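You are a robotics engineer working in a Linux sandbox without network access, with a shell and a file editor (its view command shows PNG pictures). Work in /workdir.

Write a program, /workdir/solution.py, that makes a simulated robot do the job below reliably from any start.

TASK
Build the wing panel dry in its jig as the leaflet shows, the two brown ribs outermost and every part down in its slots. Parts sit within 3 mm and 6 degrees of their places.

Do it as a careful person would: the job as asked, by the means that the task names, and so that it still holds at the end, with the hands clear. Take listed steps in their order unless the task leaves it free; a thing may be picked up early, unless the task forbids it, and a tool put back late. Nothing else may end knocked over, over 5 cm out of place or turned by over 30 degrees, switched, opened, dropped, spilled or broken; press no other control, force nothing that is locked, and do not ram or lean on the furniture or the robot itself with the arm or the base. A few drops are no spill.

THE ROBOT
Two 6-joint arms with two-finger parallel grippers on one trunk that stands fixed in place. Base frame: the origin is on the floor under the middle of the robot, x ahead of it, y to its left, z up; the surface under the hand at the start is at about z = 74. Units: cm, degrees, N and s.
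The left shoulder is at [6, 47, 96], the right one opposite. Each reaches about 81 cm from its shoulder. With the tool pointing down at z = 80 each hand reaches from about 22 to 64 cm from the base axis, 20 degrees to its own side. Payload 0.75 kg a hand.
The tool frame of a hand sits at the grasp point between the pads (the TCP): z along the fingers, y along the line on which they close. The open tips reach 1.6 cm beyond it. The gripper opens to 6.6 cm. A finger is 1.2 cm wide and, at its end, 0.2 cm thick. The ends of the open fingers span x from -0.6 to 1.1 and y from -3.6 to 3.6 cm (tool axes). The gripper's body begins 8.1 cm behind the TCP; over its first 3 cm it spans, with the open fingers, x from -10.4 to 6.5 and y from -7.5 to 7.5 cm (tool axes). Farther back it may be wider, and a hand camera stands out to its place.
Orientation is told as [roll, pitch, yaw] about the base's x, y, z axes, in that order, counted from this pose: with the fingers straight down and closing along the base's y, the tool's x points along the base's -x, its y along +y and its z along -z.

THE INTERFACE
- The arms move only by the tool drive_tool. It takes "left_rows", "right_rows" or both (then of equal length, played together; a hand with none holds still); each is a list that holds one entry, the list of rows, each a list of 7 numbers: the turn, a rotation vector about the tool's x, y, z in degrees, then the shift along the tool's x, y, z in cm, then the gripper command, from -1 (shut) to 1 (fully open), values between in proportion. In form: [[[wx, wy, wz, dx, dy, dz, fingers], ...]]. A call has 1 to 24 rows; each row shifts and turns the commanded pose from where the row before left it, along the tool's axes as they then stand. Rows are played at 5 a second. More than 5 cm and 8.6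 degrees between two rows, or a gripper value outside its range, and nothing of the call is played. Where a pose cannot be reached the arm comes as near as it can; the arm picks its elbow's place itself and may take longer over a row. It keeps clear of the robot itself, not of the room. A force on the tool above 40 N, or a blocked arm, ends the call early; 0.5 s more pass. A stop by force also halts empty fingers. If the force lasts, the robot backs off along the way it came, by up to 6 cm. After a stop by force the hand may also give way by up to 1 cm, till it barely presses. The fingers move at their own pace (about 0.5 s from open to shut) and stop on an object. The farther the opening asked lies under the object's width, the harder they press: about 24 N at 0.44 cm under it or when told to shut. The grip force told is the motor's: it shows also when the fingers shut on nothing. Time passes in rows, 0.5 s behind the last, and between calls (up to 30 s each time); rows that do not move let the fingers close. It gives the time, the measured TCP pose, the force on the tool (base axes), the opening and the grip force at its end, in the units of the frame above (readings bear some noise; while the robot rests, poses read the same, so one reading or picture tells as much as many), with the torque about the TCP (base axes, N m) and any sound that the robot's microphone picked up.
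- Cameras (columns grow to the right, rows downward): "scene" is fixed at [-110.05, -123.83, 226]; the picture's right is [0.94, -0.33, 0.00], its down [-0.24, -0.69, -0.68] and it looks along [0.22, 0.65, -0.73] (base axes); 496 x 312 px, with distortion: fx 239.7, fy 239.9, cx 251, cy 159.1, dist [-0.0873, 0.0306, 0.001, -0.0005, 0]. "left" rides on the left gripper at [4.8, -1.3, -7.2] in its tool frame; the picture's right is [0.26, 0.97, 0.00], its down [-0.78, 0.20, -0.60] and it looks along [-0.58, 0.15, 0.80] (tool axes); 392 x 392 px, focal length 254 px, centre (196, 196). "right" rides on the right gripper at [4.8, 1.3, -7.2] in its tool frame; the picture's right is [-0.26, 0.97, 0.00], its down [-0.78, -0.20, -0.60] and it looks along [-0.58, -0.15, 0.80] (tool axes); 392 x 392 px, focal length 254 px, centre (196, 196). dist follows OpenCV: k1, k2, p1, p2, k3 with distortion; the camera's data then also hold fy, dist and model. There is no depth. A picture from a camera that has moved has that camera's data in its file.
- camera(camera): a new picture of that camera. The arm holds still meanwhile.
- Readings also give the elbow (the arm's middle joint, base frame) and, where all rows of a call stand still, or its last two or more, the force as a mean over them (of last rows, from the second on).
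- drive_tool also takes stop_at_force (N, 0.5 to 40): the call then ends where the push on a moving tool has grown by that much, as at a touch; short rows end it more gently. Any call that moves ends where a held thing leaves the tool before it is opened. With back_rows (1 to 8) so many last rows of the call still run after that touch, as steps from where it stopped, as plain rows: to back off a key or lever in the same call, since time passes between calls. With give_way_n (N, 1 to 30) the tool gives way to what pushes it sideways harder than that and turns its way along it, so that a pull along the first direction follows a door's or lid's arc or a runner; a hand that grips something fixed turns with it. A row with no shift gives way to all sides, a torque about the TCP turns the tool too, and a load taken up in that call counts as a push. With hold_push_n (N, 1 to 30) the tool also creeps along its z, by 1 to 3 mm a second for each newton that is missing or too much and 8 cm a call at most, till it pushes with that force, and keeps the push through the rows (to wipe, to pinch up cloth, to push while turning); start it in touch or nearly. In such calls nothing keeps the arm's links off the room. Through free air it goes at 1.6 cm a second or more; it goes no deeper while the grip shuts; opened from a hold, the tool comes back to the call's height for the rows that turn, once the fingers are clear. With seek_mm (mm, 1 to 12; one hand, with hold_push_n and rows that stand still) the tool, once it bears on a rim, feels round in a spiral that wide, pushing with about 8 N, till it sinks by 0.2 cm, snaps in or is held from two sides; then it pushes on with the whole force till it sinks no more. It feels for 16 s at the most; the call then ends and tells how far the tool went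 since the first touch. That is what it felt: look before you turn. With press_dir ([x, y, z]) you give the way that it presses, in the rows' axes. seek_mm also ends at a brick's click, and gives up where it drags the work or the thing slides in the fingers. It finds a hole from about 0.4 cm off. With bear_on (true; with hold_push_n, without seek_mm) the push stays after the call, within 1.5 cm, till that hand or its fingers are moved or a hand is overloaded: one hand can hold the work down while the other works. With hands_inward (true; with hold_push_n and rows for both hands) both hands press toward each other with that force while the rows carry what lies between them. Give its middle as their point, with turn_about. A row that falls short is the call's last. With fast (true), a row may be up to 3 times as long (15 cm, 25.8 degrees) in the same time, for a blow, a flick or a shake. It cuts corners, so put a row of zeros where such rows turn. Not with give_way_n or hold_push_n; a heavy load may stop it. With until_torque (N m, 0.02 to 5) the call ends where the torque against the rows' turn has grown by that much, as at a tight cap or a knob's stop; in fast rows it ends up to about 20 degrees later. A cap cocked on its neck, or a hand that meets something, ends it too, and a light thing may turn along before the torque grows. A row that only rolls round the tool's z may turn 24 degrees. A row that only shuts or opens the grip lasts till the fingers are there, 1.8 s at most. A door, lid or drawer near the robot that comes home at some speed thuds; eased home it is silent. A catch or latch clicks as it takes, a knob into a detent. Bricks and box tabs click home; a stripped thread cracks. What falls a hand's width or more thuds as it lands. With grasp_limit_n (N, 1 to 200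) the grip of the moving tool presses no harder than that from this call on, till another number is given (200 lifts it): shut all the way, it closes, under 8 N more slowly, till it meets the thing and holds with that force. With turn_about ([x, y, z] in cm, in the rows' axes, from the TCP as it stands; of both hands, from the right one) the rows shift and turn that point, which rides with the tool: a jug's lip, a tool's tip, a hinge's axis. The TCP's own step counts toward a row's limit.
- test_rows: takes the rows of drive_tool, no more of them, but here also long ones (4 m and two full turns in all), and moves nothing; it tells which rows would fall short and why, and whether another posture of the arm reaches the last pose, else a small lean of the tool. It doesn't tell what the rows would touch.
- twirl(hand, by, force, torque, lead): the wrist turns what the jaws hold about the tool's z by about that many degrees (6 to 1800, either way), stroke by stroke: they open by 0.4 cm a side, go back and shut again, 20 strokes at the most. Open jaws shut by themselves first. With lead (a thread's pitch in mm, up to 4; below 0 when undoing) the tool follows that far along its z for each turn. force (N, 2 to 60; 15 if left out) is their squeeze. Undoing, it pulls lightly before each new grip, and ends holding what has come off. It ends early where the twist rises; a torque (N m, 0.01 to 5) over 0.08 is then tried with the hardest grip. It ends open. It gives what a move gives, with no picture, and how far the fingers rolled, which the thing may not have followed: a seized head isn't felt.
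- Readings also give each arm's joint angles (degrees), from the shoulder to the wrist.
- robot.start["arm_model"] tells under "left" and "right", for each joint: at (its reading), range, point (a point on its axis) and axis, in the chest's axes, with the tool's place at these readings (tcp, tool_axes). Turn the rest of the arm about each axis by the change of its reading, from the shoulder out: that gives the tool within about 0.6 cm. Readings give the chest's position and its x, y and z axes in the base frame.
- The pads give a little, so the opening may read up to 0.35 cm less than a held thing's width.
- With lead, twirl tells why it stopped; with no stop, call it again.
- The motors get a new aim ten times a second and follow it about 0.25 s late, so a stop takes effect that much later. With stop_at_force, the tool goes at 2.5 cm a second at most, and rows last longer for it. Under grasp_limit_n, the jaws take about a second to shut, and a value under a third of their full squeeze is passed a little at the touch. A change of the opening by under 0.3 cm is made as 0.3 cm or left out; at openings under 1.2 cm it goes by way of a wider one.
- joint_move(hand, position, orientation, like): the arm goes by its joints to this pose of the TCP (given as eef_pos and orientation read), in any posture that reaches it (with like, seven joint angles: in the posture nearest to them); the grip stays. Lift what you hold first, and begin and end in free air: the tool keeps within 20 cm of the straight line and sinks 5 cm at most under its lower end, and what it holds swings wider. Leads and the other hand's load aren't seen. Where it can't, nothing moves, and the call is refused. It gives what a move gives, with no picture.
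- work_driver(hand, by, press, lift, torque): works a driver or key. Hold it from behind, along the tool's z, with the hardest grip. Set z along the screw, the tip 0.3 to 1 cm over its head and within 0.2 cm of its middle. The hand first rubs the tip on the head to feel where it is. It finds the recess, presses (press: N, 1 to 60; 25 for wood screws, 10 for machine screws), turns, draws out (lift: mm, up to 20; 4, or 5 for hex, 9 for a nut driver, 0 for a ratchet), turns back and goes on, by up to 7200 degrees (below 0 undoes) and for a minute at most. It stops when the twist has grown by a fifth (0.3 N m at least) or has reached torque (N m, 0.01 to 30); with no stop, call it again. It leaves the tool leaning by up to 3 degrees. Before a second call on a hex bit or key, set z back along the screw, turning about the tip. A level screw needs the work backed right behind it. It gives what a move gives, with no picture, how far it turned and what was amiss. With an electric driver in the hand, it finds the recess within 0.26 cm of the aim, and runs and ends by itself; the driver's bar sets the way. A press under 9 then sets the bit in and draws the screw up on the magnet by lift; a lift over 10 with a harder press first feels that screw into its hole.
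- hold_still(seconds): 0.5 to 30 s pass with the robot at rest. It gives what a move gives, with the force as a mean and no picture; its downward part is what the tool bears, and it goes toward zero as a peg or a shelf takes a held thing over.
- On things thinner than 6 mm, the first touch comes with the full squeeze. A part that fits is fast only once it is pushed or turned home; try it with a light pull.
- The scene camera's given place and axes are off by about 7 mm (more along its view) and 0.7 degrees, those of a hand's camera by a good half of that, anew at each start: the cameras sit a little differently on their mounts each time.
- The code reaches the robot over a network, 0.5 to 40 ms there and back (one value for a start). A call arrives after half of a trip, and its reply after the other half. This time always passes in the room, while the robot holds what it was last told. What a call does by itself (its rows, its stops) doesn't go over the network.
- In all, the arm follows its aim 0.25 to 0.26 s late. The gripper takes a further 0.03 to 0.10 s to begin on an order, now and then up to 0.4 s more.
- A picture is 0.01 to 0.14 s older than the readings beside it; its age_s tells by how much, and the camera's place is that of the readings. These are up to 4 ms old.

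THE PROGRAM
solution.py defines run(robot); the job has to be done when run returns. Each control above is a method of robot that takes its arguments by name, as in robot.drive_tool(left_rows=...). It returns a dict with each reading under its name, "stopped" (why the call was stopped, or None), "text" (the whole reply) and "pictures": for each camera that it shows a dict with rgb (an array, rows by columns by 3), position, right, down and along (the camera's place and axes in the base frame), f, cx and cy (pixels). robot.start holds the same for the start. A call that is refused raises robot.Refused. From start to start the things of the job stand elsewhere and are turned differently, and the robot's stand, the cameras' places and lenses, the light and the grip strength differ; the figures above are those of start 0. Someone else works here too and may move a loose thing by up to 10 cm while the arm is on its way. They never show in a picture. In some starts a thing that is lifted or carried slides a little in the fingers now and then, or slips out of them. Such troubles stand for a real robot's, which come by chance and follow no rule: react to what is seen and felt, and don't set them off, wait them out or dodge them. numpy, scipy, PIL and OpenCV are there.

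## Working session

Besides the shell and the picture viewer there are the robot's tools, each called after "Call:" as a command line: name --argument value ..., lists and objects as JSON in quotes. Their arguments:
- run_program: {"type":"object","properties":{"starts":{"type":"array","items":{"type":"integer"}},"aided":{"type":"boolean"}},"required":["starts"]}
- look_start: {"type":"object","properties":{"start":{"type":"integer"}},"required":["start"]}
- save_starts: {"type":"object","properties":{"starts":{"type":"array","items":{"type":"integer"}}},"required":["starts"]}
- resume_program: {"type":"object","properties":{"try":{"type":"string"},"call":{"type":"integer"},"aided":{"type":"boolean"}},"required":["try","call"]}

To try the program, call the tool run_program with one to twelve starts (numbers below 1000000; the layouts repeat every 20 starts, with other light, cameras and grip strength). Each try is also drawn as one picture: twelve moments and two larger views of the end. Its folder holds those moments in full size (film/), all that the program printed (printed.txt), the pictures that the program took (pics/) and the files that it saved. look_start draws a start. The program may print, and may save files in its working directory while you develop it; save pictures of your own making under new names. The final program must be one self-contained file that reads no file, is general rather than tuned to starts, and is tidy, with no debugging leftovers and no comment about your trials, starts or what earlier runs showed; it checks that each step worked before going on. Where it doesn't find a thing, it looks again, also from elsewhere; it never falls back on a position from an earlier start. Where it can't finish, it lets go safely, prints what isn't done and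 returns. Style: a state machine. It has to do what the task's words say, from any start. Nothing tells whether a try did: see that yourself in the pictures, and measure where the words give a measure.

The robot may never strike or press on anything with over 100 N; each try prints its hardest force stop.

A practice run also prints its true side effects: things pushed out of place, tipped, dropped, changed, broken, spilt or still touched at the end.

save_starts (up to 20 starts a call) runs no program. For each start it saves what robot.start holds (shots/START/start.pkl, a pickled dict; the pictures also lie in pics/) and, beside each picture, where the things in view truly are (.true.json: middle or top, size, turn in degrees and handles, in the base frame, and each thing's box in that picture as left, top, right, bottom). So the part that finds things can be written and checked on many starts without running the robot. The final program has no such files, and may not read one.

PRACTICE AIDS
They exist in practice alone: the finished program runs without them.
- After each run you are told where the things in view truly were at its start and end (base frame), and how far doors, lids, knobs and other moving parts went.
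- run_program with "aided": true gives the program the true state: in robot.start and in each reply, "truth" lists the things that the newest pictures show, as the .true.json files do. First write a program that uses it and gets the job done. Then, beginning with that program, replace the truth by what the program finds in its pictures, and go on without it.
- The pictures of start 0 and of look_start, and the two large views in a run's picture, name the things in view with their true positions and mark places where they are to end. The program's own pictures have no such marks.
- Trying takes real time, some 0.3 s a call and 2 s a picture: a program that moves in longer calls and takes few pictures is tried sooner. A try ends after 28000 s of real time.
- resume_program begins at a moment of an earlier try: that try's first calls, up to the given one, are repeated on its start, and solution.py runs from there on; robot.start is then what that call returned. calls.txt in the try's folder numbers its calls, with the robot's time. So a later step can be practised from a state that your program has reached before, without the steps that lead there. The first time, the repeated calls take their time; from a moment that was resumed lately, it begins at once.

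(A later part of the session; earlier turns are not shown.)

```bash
def pinches(across, width, spots, cost=0.0):
    """Grasps that close along the y of the frame across, with the fingertips at (x, z) spots."""
    along, height, lean, flip = np.array([(*spot, lean, flip) for spot in spots
                                          for lean in (0, -12, 12, -24, 24, -33, 33, -42, 42)
                                          for flip in (0, 180)]).T
    frames = (across @ shift(along, 0, height + 0.4 * np.abs(np.sin(np.radians(lean))))
              @ turn("y", lean) @ turn("z", flip) @ DOWN @ inverse(FINGERTIP))
    return Grasps(frames, np.full(len(lean), width), cost + (lean / 40) ** 2 + (along / 9) ** 2)


def strip_pinches(width, height, base=np.eye(4), cost=0.0):
    return pinches(base @ turn("z", 90), width,
                   [(y + aside, height) for y in BAYS for aside in (0, -1.2, 1.2)], cost)


def rolled_pinches(kind, *rolls):
    """Grasps across a strip that lies rolled about its length."""
    for roll in rolls:
        corners = apply(turn("y", roll), SHAPES[kind].vertices)
        low, high = corners.min(0), corners.max(0)
        yield strip_pinches(high[0] - low[0], 0.05,
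                            turn("y", -roll) @ shift((low[0] + high[0]) / 2, 0, low[2]), 1.0)


def grasps_of(kind, families):
    """Joins families of grasps; those cost more that bring the part right before the lens."""
    frames, widths, costs = map(np.concatenate, zip(*families))
    lenses = apply(frames, (CAMERA_MOUNT["left"] + CAMERA_MOUNT["right"])[:3, 3] / 2)
    distances = cKDTree(SHAPES[kind].outline(0.5)).query(lenses)[0]
    return Grasps(frames, widths, costs + np.maximum(5 - distances, 0))


RIB_PINCHES = [pinches(np.eye(4), 0.6, [(1.35, 1.0), (-1.9, 1.0)]),
               pinches(np.eye(4), 0.6, [(1.35, 1.6), (-1.9, 1.7)], 0.5),
               *(pinches(shift(z=1.47) @ turn("x", side), 2.94, [(-3.95, -0.25), (-1.3, -0.25)], 1.0)
                 for side in (90, -90))]
GRASPS = {kind: grasps_of(kind, families) for kind, families in {
    "main spar": [strip_pinches(0.5, 1.3), *rolled_pinches("main spar", 90, -90, 180)],
    "rear spar": [strip_pinches(0.5, 0.55), *rolled_pinches("rear spar", 90, -90, 180)],
    "end rib": RIB_PINCHES,
    "foam rib": RIB_PINCHES,
    "servo mount": [pinches(np.eye(4), 1.2, [(-1.0, 1.1)]),
                    pinches(np.eye(4), 1.2, [(-1.0, 1.6), (-0.5, 1.6)], 0.5),
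                    pinches(shift(-1.0) @ turn("z", 90), 2.34, [(0, 1.3)], 0.5),
                    *(pinches(shift(z=0.125) @ turn("x", side), 0.25, [(2.3, 0.8)], 1.0)
                      for side in (90, -90))],
    "carbon tube": [strip_pinches(1.0, 0.15)],
    "stringer": [strip_pinches(0.6, 0.05), *rolled_pinches("stringer", 90, -90)],
    "leading edge": [strip_pinches(1.8, 0.45), *rolled_pinches("leading edge", 90, -142)],
    "trailing edge": [strip_pinches(3.8, 0.0), *rolled_pinches("trailing edge", 165),
                      *(strip_pinches(3.8, -0.1, shift(1.9) @ turn("y", -roll) @ shift(-1.85), roll / 8)
                        for roll in (8, 15))],
}.items()}
# Points on top of each part at which it may be pressed down.
RIB_CRESTS = [(-3.8, 0, 2.97), (-1.2, 0, 2.94), (1.0, 0, 2.66), (3.9, 0, 2.03)]
CRESTS = {"end rib": RIB_CRESTS, "foam rib": RIB_CRESTS, "servo mount": [(-1.0, 0, 2.9)],
          **{kind: [(x, y, z) for y in BAYS] for kind, x, z in (
              ("main spar", 0, 2.9), ("rear spar", 0, 1.8), ("carbon tube", 0, 1.0), ("stringer", 0, 0.8),
              ("leading edge", 0.5, 2.09), ("trailing edge", -0.8, 0.98))}}


def effort(arm, tools, openings, relief):
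    """How hard it is to work with the hand at these frames; infinite where it cannot."""
    cost = np.full(tools.shape[:-2], np.inf)
    joints = arm.solve(tools)
    usable = joint_room(joints) > 0
    joints, tools = joints[usable], tools[usable]
    openings = np.broadcast_to(openings, cost.shape)[usable]
    above = arm.solve(shift(z=HOVER) @ tools)
    room = np.minimum(joint_room(joints), joint_room(above))
    gap, margin = np.concatenate([relief.grasp_gaps(tools[k:k + 2000], openings[k:k + 2000])
                                  for k in range(0, len(tools) + 1, 2000)], 1)
    cost[usable] = np.where((room > 0) & (gap > -0.1) & (np.abs(above - joints).max(1) < 35),
                            2 * np.exp(-np.abs(room) / 6) + (joints[:, 3] / 90) ** 2
                            + np.clip(0.3 - margin, 0, 1) * 2, np.inf)
    return cost


def pressing(thing, place, arms, relief):
    """How best to set the shut fingertips on a part that lies a little off its place:
    the arm, its tool frame, and the way that the fingertips then have to go."""
    crests = np.array(CRESTS[thing.kind])
    spots, homes = apply(thing.pose, crests), apply(place, crests)
    k, yaw, tilt = (values.ravel() for values in np.meshgrid(
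        np.arange(len(spots)), np.arange(0, 360, 15), np.arange(-40, 41, 8)))
    tools = shift(*spots[k].T) @ turn("z", yaw) @ turn("x", tilt) @ DOWN @ inverse(FINGERTIP)
    lengthwise = tools[:, :3, 0] @ thing.pose[:3, np.argmax(thing.shape.high - thing.shape.low)]
    costs = (np.array([effort(arm, tools, 0.0, relief) for arm in arms]) + (tilt / 30) ** 2 + lengthwise ** 2
             + (norm(spots - thing.middle)[k] / 9) ** 2 - 3 * (spots - homes)[k, 2])
    hand, best = np.unravel_index(costs.argmin(), costs.shape)
    if not np.isfinite(costs[hand, best]):
        return None
    return arms[hand], tools[best], (homes - spots)[k[best]]


''')
between(f,'class Plan:',None,'''def seatings(kind):
    """The poses, in the axes of its seat, in which a part may be let go, and what each costs.
    A trailing edge may have its thin side raised, which lets the hand reach farther."""
    if kind != "trailing edge":
        return [(np.eye(4), 0.0)] + [(HALF_TURN, 0.0)] * (kind in REVERSIBLE)
    corner = SHAPES[kind].low[0]
    return [(shift(corner + roll / 47, 0, height) @ turn("y", -roll) @ shift(-corner), roll / 3 + 4 * height)
            for roll in (0, 7, 14, 21, 28) for height in (0, 0.45)]


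def hand_gaps(grip, grasps):
    """For each grasp, how much room is to spare between the hand that comes to take a part
    and the hand that holds it and then draws back."""
    backing = shift(z=[0, -3])
    fingers = apply(grip.frame @ backing, both_fingers(FINGER_POINTS, grip.width + 0.5)).reshape(-1, 3)
    body = apply(grip.frame @ backing, BODY_POINTS).reshape(-1, 3)
    tools = backing[:, None] @ inverse(backing[:, None]) @ grasps.frames @ backing[:, None]
    coming = both_fingers(FINGER_POINTS[::2], grasps.widths + PICK_PLAY)
    return np.min([distance_to(fingers, tools, coming) - 0.5, distance_to(body, tools, coming) - 2,
                   distance_to(np.r_[fingers, body], tools, BODY_POINTS) - 2], (0, 1))


def meeting_pose(thing, grips, relief, count=20000):
    """A pose of a part in the air between the arms at which both can have these grips on it."""
    poses = shift(*RANDOM.uniform((28, -14, 82), (48, 14, 98), (count, 3)).T)
    poses[:, :3, :3] = Rotation.from_quat(RANDOM.standard_normal((count, 4))).as_matrix()
    poses = poses @ shift(*-thing.shape.centre)
    cost, apart = 0.15 * (apply(poses, thing.shape.centre)[:, 2] - TABLE_Z), 0
    for arm, frame, _ in grips:
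        joints = arm.solve(poses @ frame @ shift(z=[[0], [-STANDOFF]]))
        room = joint_room(joints).min(0)
        cost += np.where(room > 6, 3 * np.exp(-np.abs(room) / 12) + (joints[0, :, 3] / 70) ** 2, np.inf)
        apart += SIDE[arm.hand] * apply(poses @ frame, [0, 0, -WRIST_TO_TCP])[:, 1]
    cost[apart < 16] = np.inf
    points = np.concatenate([thing.shape.outline(1.5),
                             *(apply(grip.frame, hand_points(FULL_OPENING)) for grip in grips)])
    for k in np.argsort(cost)[:300]:
        if np.isfinite(cost[k]) and relief.travel_gap(poses[k], points) > 2:
            return poses[k]
    return None


class Plan:
    """The cheapest way of a part to one of the free seats, if need be by way of a resting place
    or of the other hand."""

    REGRASP, HANDOVER, EASY, DEAD_END = 5.0, 14.0, 7.0, 1000.0

    def __init__(self, thing, free_seats, arms, bench, variety):
        self.thing, self.arms, self.bench, self.relief = thing, arms, bench, bench.relief(thing)
        self.grasps = GRASPS[thing.kind]
        self.costs = self.grasps.costs + RANDOM.uniform(0, variety, len(self.grasps.costs))
        self.seats, self.targets, self.ahead = [], np.zeros((0, 4, 4)), np.zeros(0)
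        for seat in free_seats:
            for pose, cost in seatings(thing.kind):
                self.offer([bench.calibration.jig() @ seat @ pose], [cost], seat)
        self.holding = (self.efforts(self.targets, PUT_PLAY) + self.ahead[:, None]).min(1)
        sunk = max(0, TABLE_Z - apply(thing.pose, thing.shape.vertices)[:, 2].min())
        picking = self.efforts(shift(z=[sunk]) @ thing.pose, PICK_PLAY)[:, 0]
        self.offer(shift(z=[sunk + 0.6]) @ thing.pose, [2 * self.DEAD_END], None)
        if (picking + self.holding).min() > self.EASY:
            self.offer_resting_places()
        total = picking + np.minimum(self.holding, [[self.handing_over(arm)] for arm in arms])
        hand, k = np.unravel_index(total.argmin(), total.shape)
        self.cost, self.grip = total[hand, k], Grip(arms[hand], self.grasps.frames[k], self.grasps.widths[k])

    def efforts(self, poses, play):
        """The cost of each arm, pose and grasp, for poses that are about equally upright."""
        cost = np.full((len(self.arms), len(poses), len(self.costs)), np.inf)
        downward = (self.grasps.frames[:, :3, 2] @ poses[:, 2, :3].T < -0.45).any(1)
        cost[..., downward] = [effort(arm, poses[:, None] @ self.grasps.frames[downward],
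                                      self.grasps.widths[downward] + play, self.relief) for arm in self.arms]
        return cost + self.costs / 2

    def offer(self, targets, ahead, seat):
        self.targets, self.ahead = np.r_[self.targets, targets], np.r_[self.ahead, ahead]
        self.seats += [seat] * len(targets)

    def offer_resting_places(self):
        places = np.concatenate([resting_places(self.thing, self.relief, self.bench.bare),
                                 self.bench.free_slots(self.thing)])
        resting = self.efforts(places, PICK_PLAY)
        for _ in range(2):
            ahead = (resting + self.holding[:, None]).min((0, 2), initial=np.inf) + self.REGRASP
            self.holding = np.minimum(self.holding, (resting + ahead[:, None]).min(1, initial=np.inf))
        self.offer(places, np.minimum(ahead, self.DEAD_END), None)

    def handing_over(self, giver):
        return self.HANDOVER + self.holding[1 - self.arms.index(giver)].min()

    def destination(self, grip, seating):
        """Where best to put the part, held like this: its pose, and its seat if it is one.
        There is no pose if it had better go into the other hand."""
        for afresh in (False, True):
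            if afresh:
                self.offer_resting_places()
            total = effort(grip.arm, self.targets @ grip.frame, grip.width + PUT_PLAY, self.relief) + self.ahead
            total[[seat is not None and not seating for seat in self.seats]] = np.inf
            k = total.argmin()
            if total[k] < self.DEAD_END:
                break
        if seating and total[k] > self.handing_over(grip.arm):
            return None, None
        if not np.isfinite(total[k]):
            raise Interrupted("there is no place to put the part")
        return self.targets[k], self.seats[k]

    def meeting(self, grip):
        """A pose in the air at which the other hand can take the part over, and its grip."""
        hand = 1 - self.arms.index(grip.arm)
        useful = np.isfinite(self.holding[hand])
        grasps = Grasps(*(column[useful] for column in self.grasps))
        gaps = hand_gaps(grip, grasps)
        costs = (self.holding[hand] + self.costs / 2)[useful] + 4 * np.maximum(1 - gaps, 0)
        for k in np.argsort(np.where(gaps > 0, costs, np.inf))[:min(12, (gaps > 0).sum())]:
            taking = Grip(self.arms[hand], grasps.frames[k], grasps.widths[k])
            pose = meeting_pose(self.thing, (grip, taking), self.relief)
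            if pose is not None:
                return pose, taking
        raise Interrupted("the hands cannot meet on the part")
''')
sub(f,'tools = backing[:, None] @ inverse(backing[:, None]) @ grasps.frames @ backing[:, None]','tools = grasps.frames @ backing[:, None]')
EOF
cat > src/90_builder.py <<'EOF'


# ---------------------------------------------------------------- the state machine

FREE_ENDED = ("carbon tube", "stringer")
TIP_POINT = FINGERTIP[None, :3, 3]


def grid(xs, ys, z, step):
    x, y = np.meshgrid(np.arange(xs[0], xs[1] + 0.1, step), np.arange(ys[0], ys[1] + 0.1, step))
    return np.c_[x.ravel(), y.ravel(), np.full(x.size, z)]


def seat_pose(thing, seat):
    """The pose in a seat that is nearest to the part's own."""
    turned = thing.kind in REVERSIBLE and thing.pose[:3, 1] @ seat[:3, 1] < 0
    return seat @ HALF_TURN if turned else seat


def seat_error(thing, seat):
    """How far a part's corners lie from where they belong. As no part can sink below its seat,
    that counts for nothing; a shift that nothing stops counts more."""
    corners = thing.shape.vertices
    if thing.kind == "carbon tube":
        corners = corners * [0, 1, 0] + thing.shape.centre
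    errors = (apply(thing.pose, corners) - apply(seat_pose(thing, seat), corners)) @ seat[:3, :3]
    errors[:, 2] -= min(errors[:, 2].mean(), 0)
    return np.abs(errors * [1, 1.8 if thing.kind in FREE_ENDED else 1, 1]).max()


def is_gripped(grip):
    return max(grip.width - 0.35, 0.06) < grip.arm.width < grip.width + 0.3


class Builder:
    """Each state is a method that returns the next state."""

    PATIENCE, TOLERANCE, NEARLY = 12, 0.3, 1.1

    def __init__(self, robot):
        self.calibration = Calibration()
        self.bench = Bench(self.calibration)
        self.arms = {hand: Arm(robot, hand, self.calibration) for hand in HANDS}
        self.step = self.plan = self.thing = self.target = self.seat = None
        self.grip = self.next_grip = self.pressure = self.interrupted = self.reason = None
        self.held, self.areas, self.troubles, self.insertions = False, [], 0, 0

    def run(self):
        state = self.start
        while state:
            try:
                state = state()
            except Interrupted as interruption:
                if state != self.recover:
                    self.interrupted = state
                state = self.trouble(str(interruption), self.recover)

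    # Moving

    def other(self, arm):
        return self.arms["left" if arm.hand == "right" else "right"]

    def holds(self, arm):
        return self.held and arm is self.grip.arm

    def load_points(self, arm, step=1.5):
        """Points on the part in the hand, in the tool's axes."""
        if not self.holds(arm):
            return np.zeros((0, 3))
        return apply(inverse(self.grip.frame), self.thing.shape.outline(step))

    def moving_points(self, arm):
        return np.r_[hand_points(arm.opening), self.load_points(arm)]

    def obstacle(self, arm):
        other = self.other(arm)
        return np.r_[arm_points(other, other.joints), apply(other.tool, self.load_points(other))]

    def relief(self):
        return self.bench.relief(self.thing if self.held else None)

    def resting_joints(self, arm):
        return arm.solve(shift(34, 56 * SIDE[arm.hand], 102) @ DOWN)

    def travel(self, arm, joints):
        path = route(arm, arm.joints, joints, self.relief(), self.moving_points(arm), self.obstacle(arm))
        if path is None:
            raise Interrupted("there is no free way")
        arm.follow(path)

    def park(self, arm):
        if np.abs(arm.joints - self.resting_joints(arm)).max() > 10:
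            self.travel(arm, self.resting_joints(arm))

    def above(self, arm, tool):
        """The frame over a place of work from which the hand is free to travel."""
        gap = self.relief().travel_gap(tool, self.moving_points(arm))
        return shift(z=np.clip(0.7 - gap, 2.5, 6)) @ tool

    def go_above(self, arm, tool):
        self.park(self.other(arm))
        self.travel(arm, arm.solve(self.above(arm, tool)))

    def close_on(self, grip, backward, room):
        """Comes at the part against the backward direction and shuts the fingers on it. They
        touch down where the room under them is small. Gives the grip as it came about."""
        arm, tool = grip.arm, self.thing.pose @ grip.frame
        tips = apply(FINGERTIP, [[0, -2, 0], [0, 2, 0]])
        corners = apply(self.thing.pose, self.thing.shape.vertices) - apply(tool, TIP_POINT)
        ready = shift(*backward * min((corners @ backward).max() + 0.5, 3.5)) @ tool
        arm.grip(grip.width + PICK_PLAY)
        arm.line(ready)
        arm.settle(ready, tips, 0.15)
        if room < 0.35:
            arm.line(shift(z=-room - 0.25) @ tool, pace=0.6, touching=True)
        else:
            arm.line(tool, pace=0.6)
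            arm.settle(tool, tips, 0.1, 3)
        arm.grip(0)
        if not is_gripped(grip):
            raise Interrupted(f"the fingers missed the {self.thing.kind}")
        return grip._replace(frame=grip.frame @ from_twist(twist_between(tool, arm.tool) * [1, 0, 1, 0, 1, 0]))

    def lower(self, goal, allowance):
        """Lowers the part to a frame, and feels about for the way if it stays too high."""
        arm, thing = self.grip.arm, self.thing
        about = (shift(*apply(goal @ inverse(self.grip.frame), thing.shape.centre))
                 @ turn("z", heading(self.calibration.jig())))
        sway = [1, thing.kind not in FREE_ENDED, 0, 0, 0, np.degrees(1 / max(thing.length / 2, 6))]
        ways = np.zeros((6, 6))
        ways[:, [0, 1, 5]] = (1, 1, 0), (-1, -1, 0), (1, -1, 0), (-1, 1, 0), (0, 0, 1), (0, 0, -1)
        arm.line(goal, pace=0.6, touching=True)
        if arm.miss(goal, TIP_POINT)[0, 2] < allowance:
            return True
        for aside in from_twist(np.concatenate([ways * sway * reach for reach in (0.15, 0.25, 0.35)])):
            arm.line(about @ aside @ inverse(about) @ goal, pace=0.3, touching=True)
            if arm.miss(goal, TIP_POINT)[0, 2] < allowance:
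                arm.line(goal, pace=0.3, touching=True)
                return True
        return False

    # Seeing

    def picture(self, arm):
        picture, other = arm.picture(), self.other(arm)
        picture.intruders = hand_items(other.tool, other.width)
        return picture

    def look(self, arm, points, distances, worth):
        """Takes a picture from where it is worth most, and tells how well it shows each point."""
        relief, obstacle = self.relief(), self.obstacle(arm)
        arm.opening = FULL_OPENING
        joints, shown = viewpoints(arm, points, distances, relief, obstacle)
        if len(joints):
            values = worth(joints, shown) * (1 - np.abs(joints - arm.joints).max(1) / 1500)
            for k in np.argsort(-values)[:8]:
                path = route(arm, arm.joints, joints[k], relief, hand_points(FULL_OPENING), obstacle)
                if path is not None:
                    arm.follow(path)
                    return self.picture(arm), shown[k]
        raise Interrupted("there is no place to look from")

    def look_at_part(self, arm, distances):
        """A picture of the whole of the part at work, with both its ends."""
        points = apply(self.thing.pose, self.thing.shape.outline(2.5))
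        ends = norm(points - self.thing.middle) > 0.4 * self.thing.length
        return self.look(arm, points, distances, lambda _, shown: shown.mean(1) + shown[:, ends].min(1))[0]

    def witness(self):
        """A picture of the part at work from the other hand, if that can get to see it."""
        try:
            return [self.look_at_part(self.other(self.grip.arm), (16, 42))]
        except Interrupted:
            return []

    def locate(self, thing, pictures, near, far):
        """Fits a part near its expected pose; with more freedom only if that fits clearly better.
        Both ways are given as guesses, their covariance and the pixels to search."""
        backdrops = self.bench.backdrops(pictures, thing)
        near, far = (best_fit(thing.shape, guesses, doubt, backdrops, radius)
                     for guesses, doubt, radius in (near, far))
        return far if far.score > 1.1 * near.score + 0.01 else near

    def sight(self, grip):
        """Measures the part from the hand that is about to grip it; tells whether it is there."""
        guesses, to_part = [self.thing.pose], adjoint(grip.frame @ FINGERTIP)
        result = self.locate(self.thing, [self.picture(grip.arm)],
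                             (guesses, carried(spread(0.25, 0.25, 0.15, 1, 1, 1), to_part), 18),
                             (guesses, carried(spread(0.6, 0.6, 0.2, 3, 2, 3), to_part), 36))
        if is_match(result):
            self.thing.pose = result.pose
        return is_match(result)

    def measure_grip(self, witnessed):
        """Measures how the part lies in the fingers; tells whether that worked."""
        arm, frame, width = self.grip
        if not is_gripped(self.grip):
            raise Interrupted(f"the {self.thing.kind} has left the fingers")
        self.thing.pose = arm.tool @ inverse(frame)
        pictures = [self.picture(arm)] + (self.witness() if witnessed else [])
        guesses, to_part = [self.thing.pose], adjoint(frame @ FINGERTIP)
        roll = 4 if width > 2.5 or self.target is None else 0.8
        result = self.locate(self.thing, pictures,
                             (guesses, carried(spread(0.2, 0.04, 0.2, roll, 2, 0.4), to_part), 25),
                             (guesses, carried(spread(0.9, 0.05, 0.6, 2 * roll, 9, 0.4), to_part), 50))
        if is_match(result):
            self.thing.pose, self.grip = result.pose, self.grip._replace(frame=inverse(result.pose) @ arm.tool)
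        return is_match(result)

    def locate_put_down(self, thing, place, pictures):
        return self.locate(thing, pictures, ([place], spread(0.15, 0.15, 0.15, 1, 1, 0.7), 10),
                           ([place, thing.pose], spread(0.4, 0.5, 0.7, 5, 6, 2), 25))

    # Keeping track

    def free_seats(self, step):
        return [seat for seat in step.seats if all(thing.seat is not seat for thing in self.bench.things)]

    def plan_pressure(self, thing, seat):
        """Prepares to press a part home, if it is nearly there; tells whether that is worth a try."""
        seat = self.calibration.jig() @ seat
        if thing.presses >= 3 or seat_error(thing, seat) > self.NEARLY:
            return False
        thing.presses += 1
        self.thing = thing
        self.pressure = pressing(thing, seat_pose(thing, seat), list(self.arms.values()),
                                 self.bench.relief(thing))
        return self.pressure is not None

    def trouble(self, reason, state):
        """Goes on with the state, unless too much has gone wrong since a part was last seated."""
        self.troubles, self.reason = self.troubles + 1, reason
        if self.troubles > self.PATIENCE + 6:
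            return self.report
        return self.give_up if self.troubles > self.PATIENCE and state != self.recover else state

    def lose(self, fallen):
        """Forgets where the part at work is, and has it searched for around there."""
        if self.thing in self.bench.things:
            self.bench.things.remove(self.thing)
        if fallen:
            self.bench.fallen.add(self.thing.kind)
        self.areas = [np.clip(self.thing.middle[:2] + [[-reach], [reach]], *self.bench.area())
                      for reach in (13, 21)]
        return self.trouble(f"the {self.thing.kind} is not where it was", self.survey)

    # States

    def start(self):
        for arm in self.arms.values():
            arm.jump(self.resting_joints(arm))
        return self.find_jig

    def find_jig(self):
        self.calibration.forget()
        points = grid((42, 64), (-38, 22), TABLE_Z, 5)
        unseen = np.ones(len(points))
        for _ in range(5):
            picture, shown = self.look(self.arms["right"], points, (35, 50), lambda _, s: s @ unseen)
            if self.bench.find_jig(picture):
                return self.calibrate
            unseen *= 1 - 0.7 * shown
        return self.trouble("the jig was not found", self.find_jig)

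    def calibrate(self):
        spots = grid((-10, 10), (-18, 18), RAIL_Z, 4)
        ends = np.abs(spots[:, 1]) > 11
        for hand, arm in self.arms.items():
            def worth(joints, shown):
                news = (np.linalg.slogdet(self.calibration.doubt(hand, joints))[1]
                        - np.linalg.slogdet(self.calibration.picture_noise(hand, joints))[1])
                return news * np.minimum(1, shown[:, ends].mean(1) / 0.35) ** 2

            for _ in range(12):
                if self.calibration.count(hand) < 7:
                    points = apply(self.calibration.jig(), spots)
                    self.bench.learn_from(self.look(arm, points, (18, 32), worth)[0])
            self.park(arm)
            if self.calibration.count(hand) < 6:
                return self.trouble("the jig was not seen often enough", self.find_jig)
        return self.survey

    def survey(self):
        """Looks around the place where a part went missing, else over the whole table."""
        everywhere = not self.areas
        area = self.bench.area() if everywhere else self.areas.pop(0)
        points = grid(*area.T, TABLE_Z + 1, 4)
        if self.plan is None:
            points = points[~self.bench.on_jig(points)]
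        need, pictures = np.full(len(points), 1.6 if everywhere else 2.4), []
        for hand, arm in self.arms.items():
            mine = points[:, 1] * SIDE[hand] > -1
            for _ in range(5 if everywhere else 3):
                if need[mine].sum() < 0.15 * len(points):
                    break
                self.park(self.other(arm))
                picture, shown = self.look(arm, points[mine], (22, 36),
                                           lambda _, shown: np.minimum(shown, need[mine]).sum(1))
                need[mine] = np.maximum(need[mine] - shown, 0)
                pictures.append(picture)
        self.bench.review(pictures, area)
        return self.choose

    def choose(self):
        self.step = next((step for step in STEPS if self.free_seats(step)), None)
        if self.step is None:
            return self.check
        kind, free_seats = self.step.kind, self.free_seats(self.step)
        loose = [thing for thing in self.bench.things if thing.kind == kind and thing.seat is None]
        if len(loose) < len(free_seats) and self.troubles < 4 or not loose:
            if self.troubles > 1:
                self.bench.fallen.add(kind)
            return self.trouble(f"a {kind} was not found", self.survey)
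        in_the_way = [thing for thing in loose if self.bench.on_jig(thing.middle)]
        self.plan = min((Plan(thing, free_seats, list(self.arms.values()), self.bench, 0.7 * self.troubles)
                         for thing in in_the_way or loose), key=lambda plan: plan.cost)
        self.thing, self.grip, self.areas = self.plan.thing, self.plan.grip, []
        if not np.isfinite(self.plan.cost):
            return self.lose(False)
        return self.approach if self.thing.examined else self.examine

    def examine(self):
        """Sees a long or fallen part whole, to be sure of its ends and of how it lies."""
        arm, thing = self.grip.arm, self.thing
        self.park(self.other(arm))
        pictures = [self.look_at_part(arm, (18, 30)) for _ in range(2 + (thing.kind in self.bench.fallen))]
        reach = min(0.4 * thing.length, 11)
        result = self.bench.match(thing.kind, self.bench.backdrops(pictures, thing),
                                  thing.middle[:2] + [[-reach], [reach]], [thing.pose])
        if not is_match(result, SURE):
            return self.lose(False)
        thing.pose, thing.examined = result.pose, True
        return self.choose

    def approach(self):
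        self.grip.arm.opening = FULL_OPENING
        self.go_above(self.grip.arm, self.thing.pose @ self.grip.frame)
        return self.pick if self.sight(self.grip) else self.lose(False)

    def pick(self):
        arm, tool = self.grip.arm, self.thing.pose @ self.grip.frame
        backward = np.cross(tool[:3, 1], np.cross([0, 0, 1], tool[:3, 1]))
        relief = self.bench.relief(self.thing)
        room = relief.gap(relief.exact, tool, both_fingers(FINGER_POINTS, self.grip.width + PUT_PLAY))
        self.grip = self.close_on(self.grip, backward / norm(backward), room)
        self.held, self.insertions, self.thing.presses = True, 0, 0
        arm.line(self.above(arm, arm.tool), touching=True)
        return self.carry

    def carry(self):
        seating = self.insertions < 4 and self.troubles <= self.PATIENCE
        self.target, self.seat = self.plan.destination(self.grip, seating)
        if self.target is None:
            return self.hold_out
        self.go_above(self.grip.arm, self.target @ self.grip.frame)
        return self.aim

    def hold_out(self):
        """Brings the part to where the other hand can take it."""
        arm = self.grip.arm
        self.insertions += 1
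        pose, self.next_grip = self.plan.meeting(self.grip)
        self.park(self.other(arm))
        self.travel(arm, arm.solve(pose @ self.grip.frame))
        if not self.measure_grip(True):
            return self.carry
        moved = np.abs(twist_between(pose, self.thing.pose)) > [0.7] * 3 + [8] * 3
        return self.carry if moved.any() else self.take_over

    def take_over(self):
        giving, (arm, frame, _) = self.grip, self.next_grip
        arm.opening = FULL_OPENING
        self.travel(arm, arm.solve(self.thing.pose @ frame @ shift(z=-STANDOFF)))
        if not self.sight(self.next_grip):
            return self.carry
        self.grip = self.close_on(self.next_grip, -(self.thing.pose @ frame)[:3, 2], np.inf)
        self.insertions = 0
        giving.arm.grip(giving.width + PICK_PLAY)
        giving.arm.line(giving.arm.tool @ shift(z=-STANDOFF))
        return self.carry

    def aim(self):
        """Measures the part in the fingers, and makes sure that its destination still holds."""
        seating = self.seat is not None
        if not self.measure_grip(seating) and seating:
            self.insertions += 1
            return self.carry
        if self.insertions < 4 and not np.array_equal(self.plan.destination(self.grip, seating)[0],
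                                                      self.target) and seating:
            self.insertions += 0.5
            return self.carry
        return self.insert

    def insert(self):
        arm, tool = self.grip.arm, self.target @ self.grip.frame
        points, tailward = self.load_points(arm, 3.0), self.calibration.jig()[:3, 0]
        way_in = self.step.way_in if self.seat is not None else [(0, 1.3)]
        entry, *goals = [shift(*aside * tailward + [0, 0, height]) @ tool
                         for aside, height in [*way_in, (0, -0.3)]]
        arm.line(shift(z=0.5) @ entry)
        arm.settle(shift(z=0.5) @ entry, points, 0.15, 2)
        arm.line(entry, pace=0.6)
        arm.settle(entry, points, 0.1)
        for goal in goals:
            if not self.lower(goal, 0.65 if goal is goals[-1] else 0.35) and self.insertions < 6:
                self.insertions += 1
                arm.line(self.above(arm, tool), touching=True)
                return self.carry
        return self.release

    def release(self):
        arm = self.grip.arm
        self.thing.pose, self.held = arm.tool @ inverse(self.grip.frame), False
        arm.grip(max(self.grip.width + 0.6, 1.3))
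        arm.line(self.above(arm, arm.tool))
        return self.inspect if self.troubles <= self.PATIENCE else self.give_up

    def inspect(self):
        arm, thing, resting = self.grip.arm, self.thing, self.seat is None
        arm.grip(FULL_OPENING)
        place = self.target if resting else seat_pose(thing, self.calibration.jig() @ self.seat)
        pictures = [self.picture(arm)] + ([] if resting else [self.picture(self.other(arm))])
        for second_look in (False, True):
            if second_look:
                self.park(self.other(arm))
                pictures = pictures[:1] + [self.look_at_part(arm, (14, 26)) for _ in range(2)]
            result = self.locate_put_down(thing, place, pictures)
            if is_match(result):
                thing.pose = result.pose
                if resting:
                    return self.choose if self.insertions < 4 else self.trouble(
                        f"the {thing.kind} did not go into its slots", self.choose)
                if seat_error(thing, place) < self.TOLERANCE:
                    thing.seat, self.troubles = self.seat, 0
                    self.bench.fallen.discard(thing.kind)
                    return self.choose
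        if not is_match(result):
            return self.lose(True)
        if self.plan_pressure(thing, self.seat):
            return self.press
        return self.trouble(f"the {thing.kind} is not down in its slots", self.choose)

    def press(self):
        """Sets the shut fingertips on a part, and draws it into its seat."""
        arm, tool, way = self.pressure
        self.grip, arm.opening = Grip(arm, None, 0.0), 0.0
        self.go_above(arm, tool)
        arm.line(shift(z=0.6) @ tool)
        arm.settle(shift(z=0.6) @ tool, TIP_POINT, 0.1)
        arm.line(shift(z=-0.3) @ tool, pace=0.6, touching=True)
        beyond = 0 if self.thing.kind in FREE_ENDED else 0.25
        slide = way[:2] * (1 + beyond / (norm(way[:2]) + 0.1))
        goal, lead = shift(*slide) @ arm.tool, np.zeros(3)
        for _ in range(3):
            step = np.r_[-arm.miss(goal, TIP_POINT)[0, :2], 0] + [0, 0, min(way[2], 0) - lead[2]]
            leads = lead + np.linspace(0.2, 1, 5)[:, None] * step
            arm.glide(arm.solve(shift(*leads.T) @ shift(z=-0.3) @ tool), touching=True)
            lead = leads[-1]
            if norm(arm.miss(goal, TIP_POINT)[0, :2]) < 0.07:
                break
        arm.line(self.above(arm, arm.tool), touching=True)
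        return self.inspect if self.thing.seat is None else self.check

    def check(self):
        """Looks the whole panel over, and presses home what has shifted."""
        pictures, points = [], apply(self.calibration.jig(), grid((-10, 10), (-16, 16), 4, 4))
        for arm in self.arms.values():
            self.park(self.other(arm))
            need = np.ones(len(points))
            for _ in range(2):
                picture, shown = self.look(arm, points, (18, 30), lambda _, shown: shown @ need)
                need *= 1 - 0.8 * shown
                pictures.append(picture)
                self.bench.learn_from(picture)
        shifted = []
        for thing in [thing for thing in self.bench.things if thing.seat is not None]:
            place = seat_pose(thing, self.calibration.jig() @ thing.seat)
            result = self.locate_put_down(thing, place, pictures)
            if is_match(result, SURE):
                thing.pose = result.pose
                shifted += [thing] * int(seat_error(thing, place) > 1.25 * self.TOLERANCE)
        if any(self.plan_pressure(thing, thing.seat) for thing in shifted):
            return self.press
        for thing in shifted:
            thing.seat, self.reason = None, f"the {thing.kind} does not stay in its place"
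        return self.finish

    def recover(self):
        """Brings the hands apart and up into free air, and goes on by what they hold."""
        dropped = self.held and not is_gripped(self.grip)
        if dropped:
            self.thing.pose, self.held = self.grip.arm.tool @ inverse(self.grip.frame), False
        if "force" in self.reason and self.interrupted not in (self.pick, self.take_over, self.insert,
                                                               self.release, self.press):
            self.bench.clutter = min(self.bench.clutter + 2, 12)
        for arm in sorted(self.arms.values(), key=self.holds):
            if not self.holds(arm) and arm.opening < FULL_OPENING:
                arm.grip(min(max(arm.width + 0.8, 1.3), FULL_OPENING))
            if not self.holds(arm) and distance_to(self.obstacle(arm), arm.tool, self.moving_points(arm)) < 3:
                arm.line(arm.tool @ shift(z=-STANDOFF), touching=True)
            if self.relief().travel_gap(arm.tool, self.moving_points(arm)) < 1.5:
                arm.line(self.above(arm, arm.tool), touching=True)
            if not arm.in_step:
                arm.jump(arm.slack())
        if self.held:
            return self.carry
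        if self.troubles > self.PATIENCE:
            return self.give_up
        if self.interrupted in (self.pick, self.carry, self.hold_out, self.take_over, self.aim, self.insert):
            return self.lose(True)
        if self.interrupted in (self.release, self.press):
            return self.inspect if self.thing.seat is None else self.check
        return self.choose if self.interrupted in (self.examine, self.approach) else self.interrupted

    def give_up(self):
        return self.carry if self.held else self.finish

    def finish(self):
        for arm in self.arms.values():
            arm.opening = FULL_OPENING
            self.park(arm)
        return self.report

    def report(self):
        left = [f"{step.kind} ({len(self.free_seats(step))})" for step in STEPS if self.free_seats(step)]
        if left:
            print(f"Not done, since {self.reason}. Not in place: {', '.join(left)}.")
        else:
            print("The wing panel is built.")


def run(robot):
    Builder(robot).run()
EOF
cat > dev/watch.py <<'EOF'


def watch(b, rec):
    g = globals(); snaps = []
    def wrap(cls, name, after):
        plain = getattr(cls, name)
        def w(s, *a, **k):
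            r = plain(s, *a, **k); after(s, r, *a, **k); return r
        w.__name__ = name; setattr(cls, name, w)
    def attitude(t): return f'{t.middle} up {t.pose[2,:3]} heading {heading(t.pose):.0f}'
    def state(name):
        plain = getattr(Builder, name)
        def w(s, *a):
            t, p = s.thing, s.grip
            print(f'[{rec.n}] {name}' + (f' {t.kind} {p.arm.hand} cost {s.plan.cost:.1f} lean {np.degrees(np.arccos(-p.frame[2,2])):.0f} at {(p.frame@FINGERTIP)[:3,3]} {attitude(t)}' if name == 'approach' else
                  f' {t.kind} {s.pressure[0].hand} way {s.pressure[2]} z {s.pressure[1][:3,2]}' if name == 'press' else ''))
            snaps.append(dict(n=rec.n, state=name, values=s.calibration.values.copy(), things=[(x.kind, x.pose.copy(), None if x.seat is None else x.seat.copy(), x.examined) for x in s.bench.things],
                              index=s.bench.things.index(t) if t in s.bench.things else None, hand=p and p.arm.hand, grasp=p.frame if s.held else None, width=p and p.width, target=s.target, seat=s.seat,
                              arms={h: (a.trim.copy(), a.command.copy(), a.opening) for h, a in s.arms.items()}, areas=list(s.areas), fallen=set(s.bench.fallen), bare=s.bench.bare.astype(np.float16) if name == 'survey' else None))
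            _pickle.dump(snaps, open('snaps.pkl', 'wb'))
            before = set(s.bench.things)
            try: r = plain(s, *a)
            except Interrupted as e: print('   INTERRUPTED', e); raise
            if name == 'pick': print('   width', round(p.arm.width, 2), 'grasp', twist_between(p.frame @ FINGERTIP, s.grip.frame @ FINGERTIP))
            if name in ('aim', 'hold_out'): print('   in hand', twist_between(p.frame @ FINGERTIP, s.grip.frame @ FINGERTIP), 'width', round(p.arm.width, 2))
            if name == 'inspect': print('  ', 'SEAT' if s.seat is not None else 'rest', s.target[:3, 3], 'OK' if t.seat is not None else '')
            if name == 'examine': print('   examined', t.kind, attitude(t))
            if name == 'survey':
                print('   missing', {k: s.bench.missing(k) for k in KIT if s.bench.missing(k)})
                for x in s.bench.things:
                    if before and x not in before: print('   found', x.kind, attitude(x))
            return r
        w.__name__ = name; setattr(Builder, name, w)
    for name in ('find_jig calibrate survey examine approach pick carry hold_out take_over aim insert release inspect recover finish press check give_up').split(): state(name)
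    wrap(Builder, 'trouble', lambda s, r, reason, state: print('   TROUBLE', s.troubles, reason))
    def located(s, r, thing, pictures, near, far):
        if r.count: print('   located', thing.kind, round(float(r.score), 2), r.count, twist_between(near[0][0], r.pose), 'max', np.abs(apply(r.pose, thing.shape.vertices) - apply(near[0][0], thing.shape.vertices)).max(0))
    wrap(Builder, 'locate', located)
    for name in ('match_standing', 'match_fallen'):
        wrap(Bench, name, lambda s, r, kind, *a, name=name: s.fallen and r.count and print('  ', name, kind, round(float(r.score), 2), r.count, apply(r.pose, SHAPES[kind].centre), r.pose[2, :3]))
    def moved(s, r, goals, touching=False):
        if snaps and snaps[-1]['state'] in ('pick', 'insert', 'take_over', 'press'):
            goal = s.calibration.tool(s.hand, goals[-1]); t = twist_between(goal @ FINGERTIP, s.tool @ FINGERTIP)
            print(f'     {rec.n} z {(goal@FINGERTIP)[2,3]:.2f} miss', goal[:3, :3] @ t[:3], goal[:3, :3] @ t[3:])
    wrap(Arm, 'glide', moved)
    if 'meddle' in g: meddle(b, rec)
EOF
python3 - <<'EOF'
import re
f='/workdir/dev/lib.py'; s=open(f).read()
s=s.replace("T=T@from_twist(row[3:6]+row[:3])","T=T@from_twist(np.round(row[3:6]+row[:3],2))")
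s=s.replace("B.snap=s\n","B.snap=s\n    if s['index'] is not None: B.thing=B.bench.things[s['index']]\n    B.bench.fallen=s.get('fallen',set()); B.areas=s.get('areas',[])\n    if s['grasp'] is not None: B.held=True; B.grip=Grip(B.arms[s['hand']],s['grasp'],s.get('width'))\n")
open(f,'w').write(s)
f='/workdir/dev/t_plan.py'; s=open(f).read()
s=s.replace("Plan(th,free,arms,b)","Plan(th,free,arms,b,0)").replace("T,seat=p.destination(p.grasp); th.pose=T;","G=p.grip; T,seat=p.destination(G,True)\n                if T is None: out.append('HANDOVER'); G=p.meeting(G)[1]; T,seat=p.destination(G,True)\n                th.pose=T;").replace("p.arm.hand","G.arm.hand").replace("p.grasp[0,2]","G.frame[0,2]").replace("if step.kind=='trailing edge' else '')","+f'y{(G.frame@FINGERTIP)[1,3]:.0f}z{T[2,3]:.1f}' if step.kind=='trailing edge' else '')")
open(f,'w').write(s)
EOF
./mk dev; time dev/par dev/t_find.py
```

```text
2305 solution.py
0  {} 59
2  {} 57
4 BAD trailin [-8.72 -0.45 -0.12] 0.5 {} 52
6  {} 56
8  {} 42
10  {} 38
12  {} 45
14  {} 57
16  {} 45
18  {} 43
1  {} 60
3  {} 59
5  {} 53
7  {} 43
9  {'spar holder': 1, 'main spar': 1} 49
11  {} 44
13  {} 52
15  {} 39
17  {'rib holder': 1, 'foam rib': 2, 'end rib': 2} 68
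19  {} 44
real	8m34.703s
user	16m15.184s
sys	0m22.860s
```

```bash
cd /workdir; ls; wc -l src/*.py dev/*.py; cat mk; cat dev/par
```

```text
__pycache__
dev
explib.py
explib2.py
kin.py
mk
pics
plan1.py
plan2.py
plan3.py
runs
shots
solution.py
src
start0
tmp
tools.py
   227 src/10_frames.py
   266 src/20_shapes.py
   375 src/30_vision.py
   158 src/40_arms.py
   139 src/50_room.py
   270 src/60_bench.py
   261 src/70_plan.py
   533 src/90_builder.py
    67 dev/ba.py
    25 dev/col.py
    51 dev/fit0.py
    26 dev/fric.py
    11 dev/kerr.py
    27 dev/kerr2.py
    27 dev/kerr3.py
   133 dev/lib.py
     6 dev/m.py
    79 dev/models0.py
     6 dev/ov.py
    30 dev/rec.py
    19 dev/t1.py
    17 dev/t2.py
    18 dev/t3.py
    31 dev/t_cal.py
    29 dev/t_col.py
    29 dev/t_col2.py
    10 dev/t_find.py
    19 dev/t_jig.py
    24 dev/t_plan.py
    29 dev/t_reg.py
     8 dev/t_regs.py
    19 dev/t_sc.py
    19 dev/t_score.py
     7 dev/t_scs.py
    17 dev/t_x.py
   126 dev/vis0.py
    46 dev/watch.py
  3184 total
#!/bin/sh
# ./mk dev|final
cd /workdir
if [ "$1" = final ]; then cat src/*.py > solution.py; else cat src/*.py dev/rec.py dev/watch.py $2 > solution.py; fi
python3 -m py_compile solution.py && wc -l solution.py
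#!/bin/sh
# dev/par script [starts...]: two processes
s=$1; shift; cd /workdir
[ $# -eq 0 ] && set -- 0 1 2 3 4 5 6 7 8 9 10 11 12 13 14 15 16 17 18 19
a=""; b=""; i=0; for k in "$@"; do if [ $((i%2)) -eq 0 ]; then a="$a $k"; else b="$b $k"; fi; i=$((i+1)); done
export OMP_NUM_THREADS=1 OPENBLAS_NUM_THREADS=1
python3 -u $s $a > tmp/o1 2>&1 & python3 -u $s $b > tmp/o2 2>&1; wait; cat tmp/o1 tmp/o2 | sed 's/array//g; s/np.float64//g; s/np.int64//g'
```

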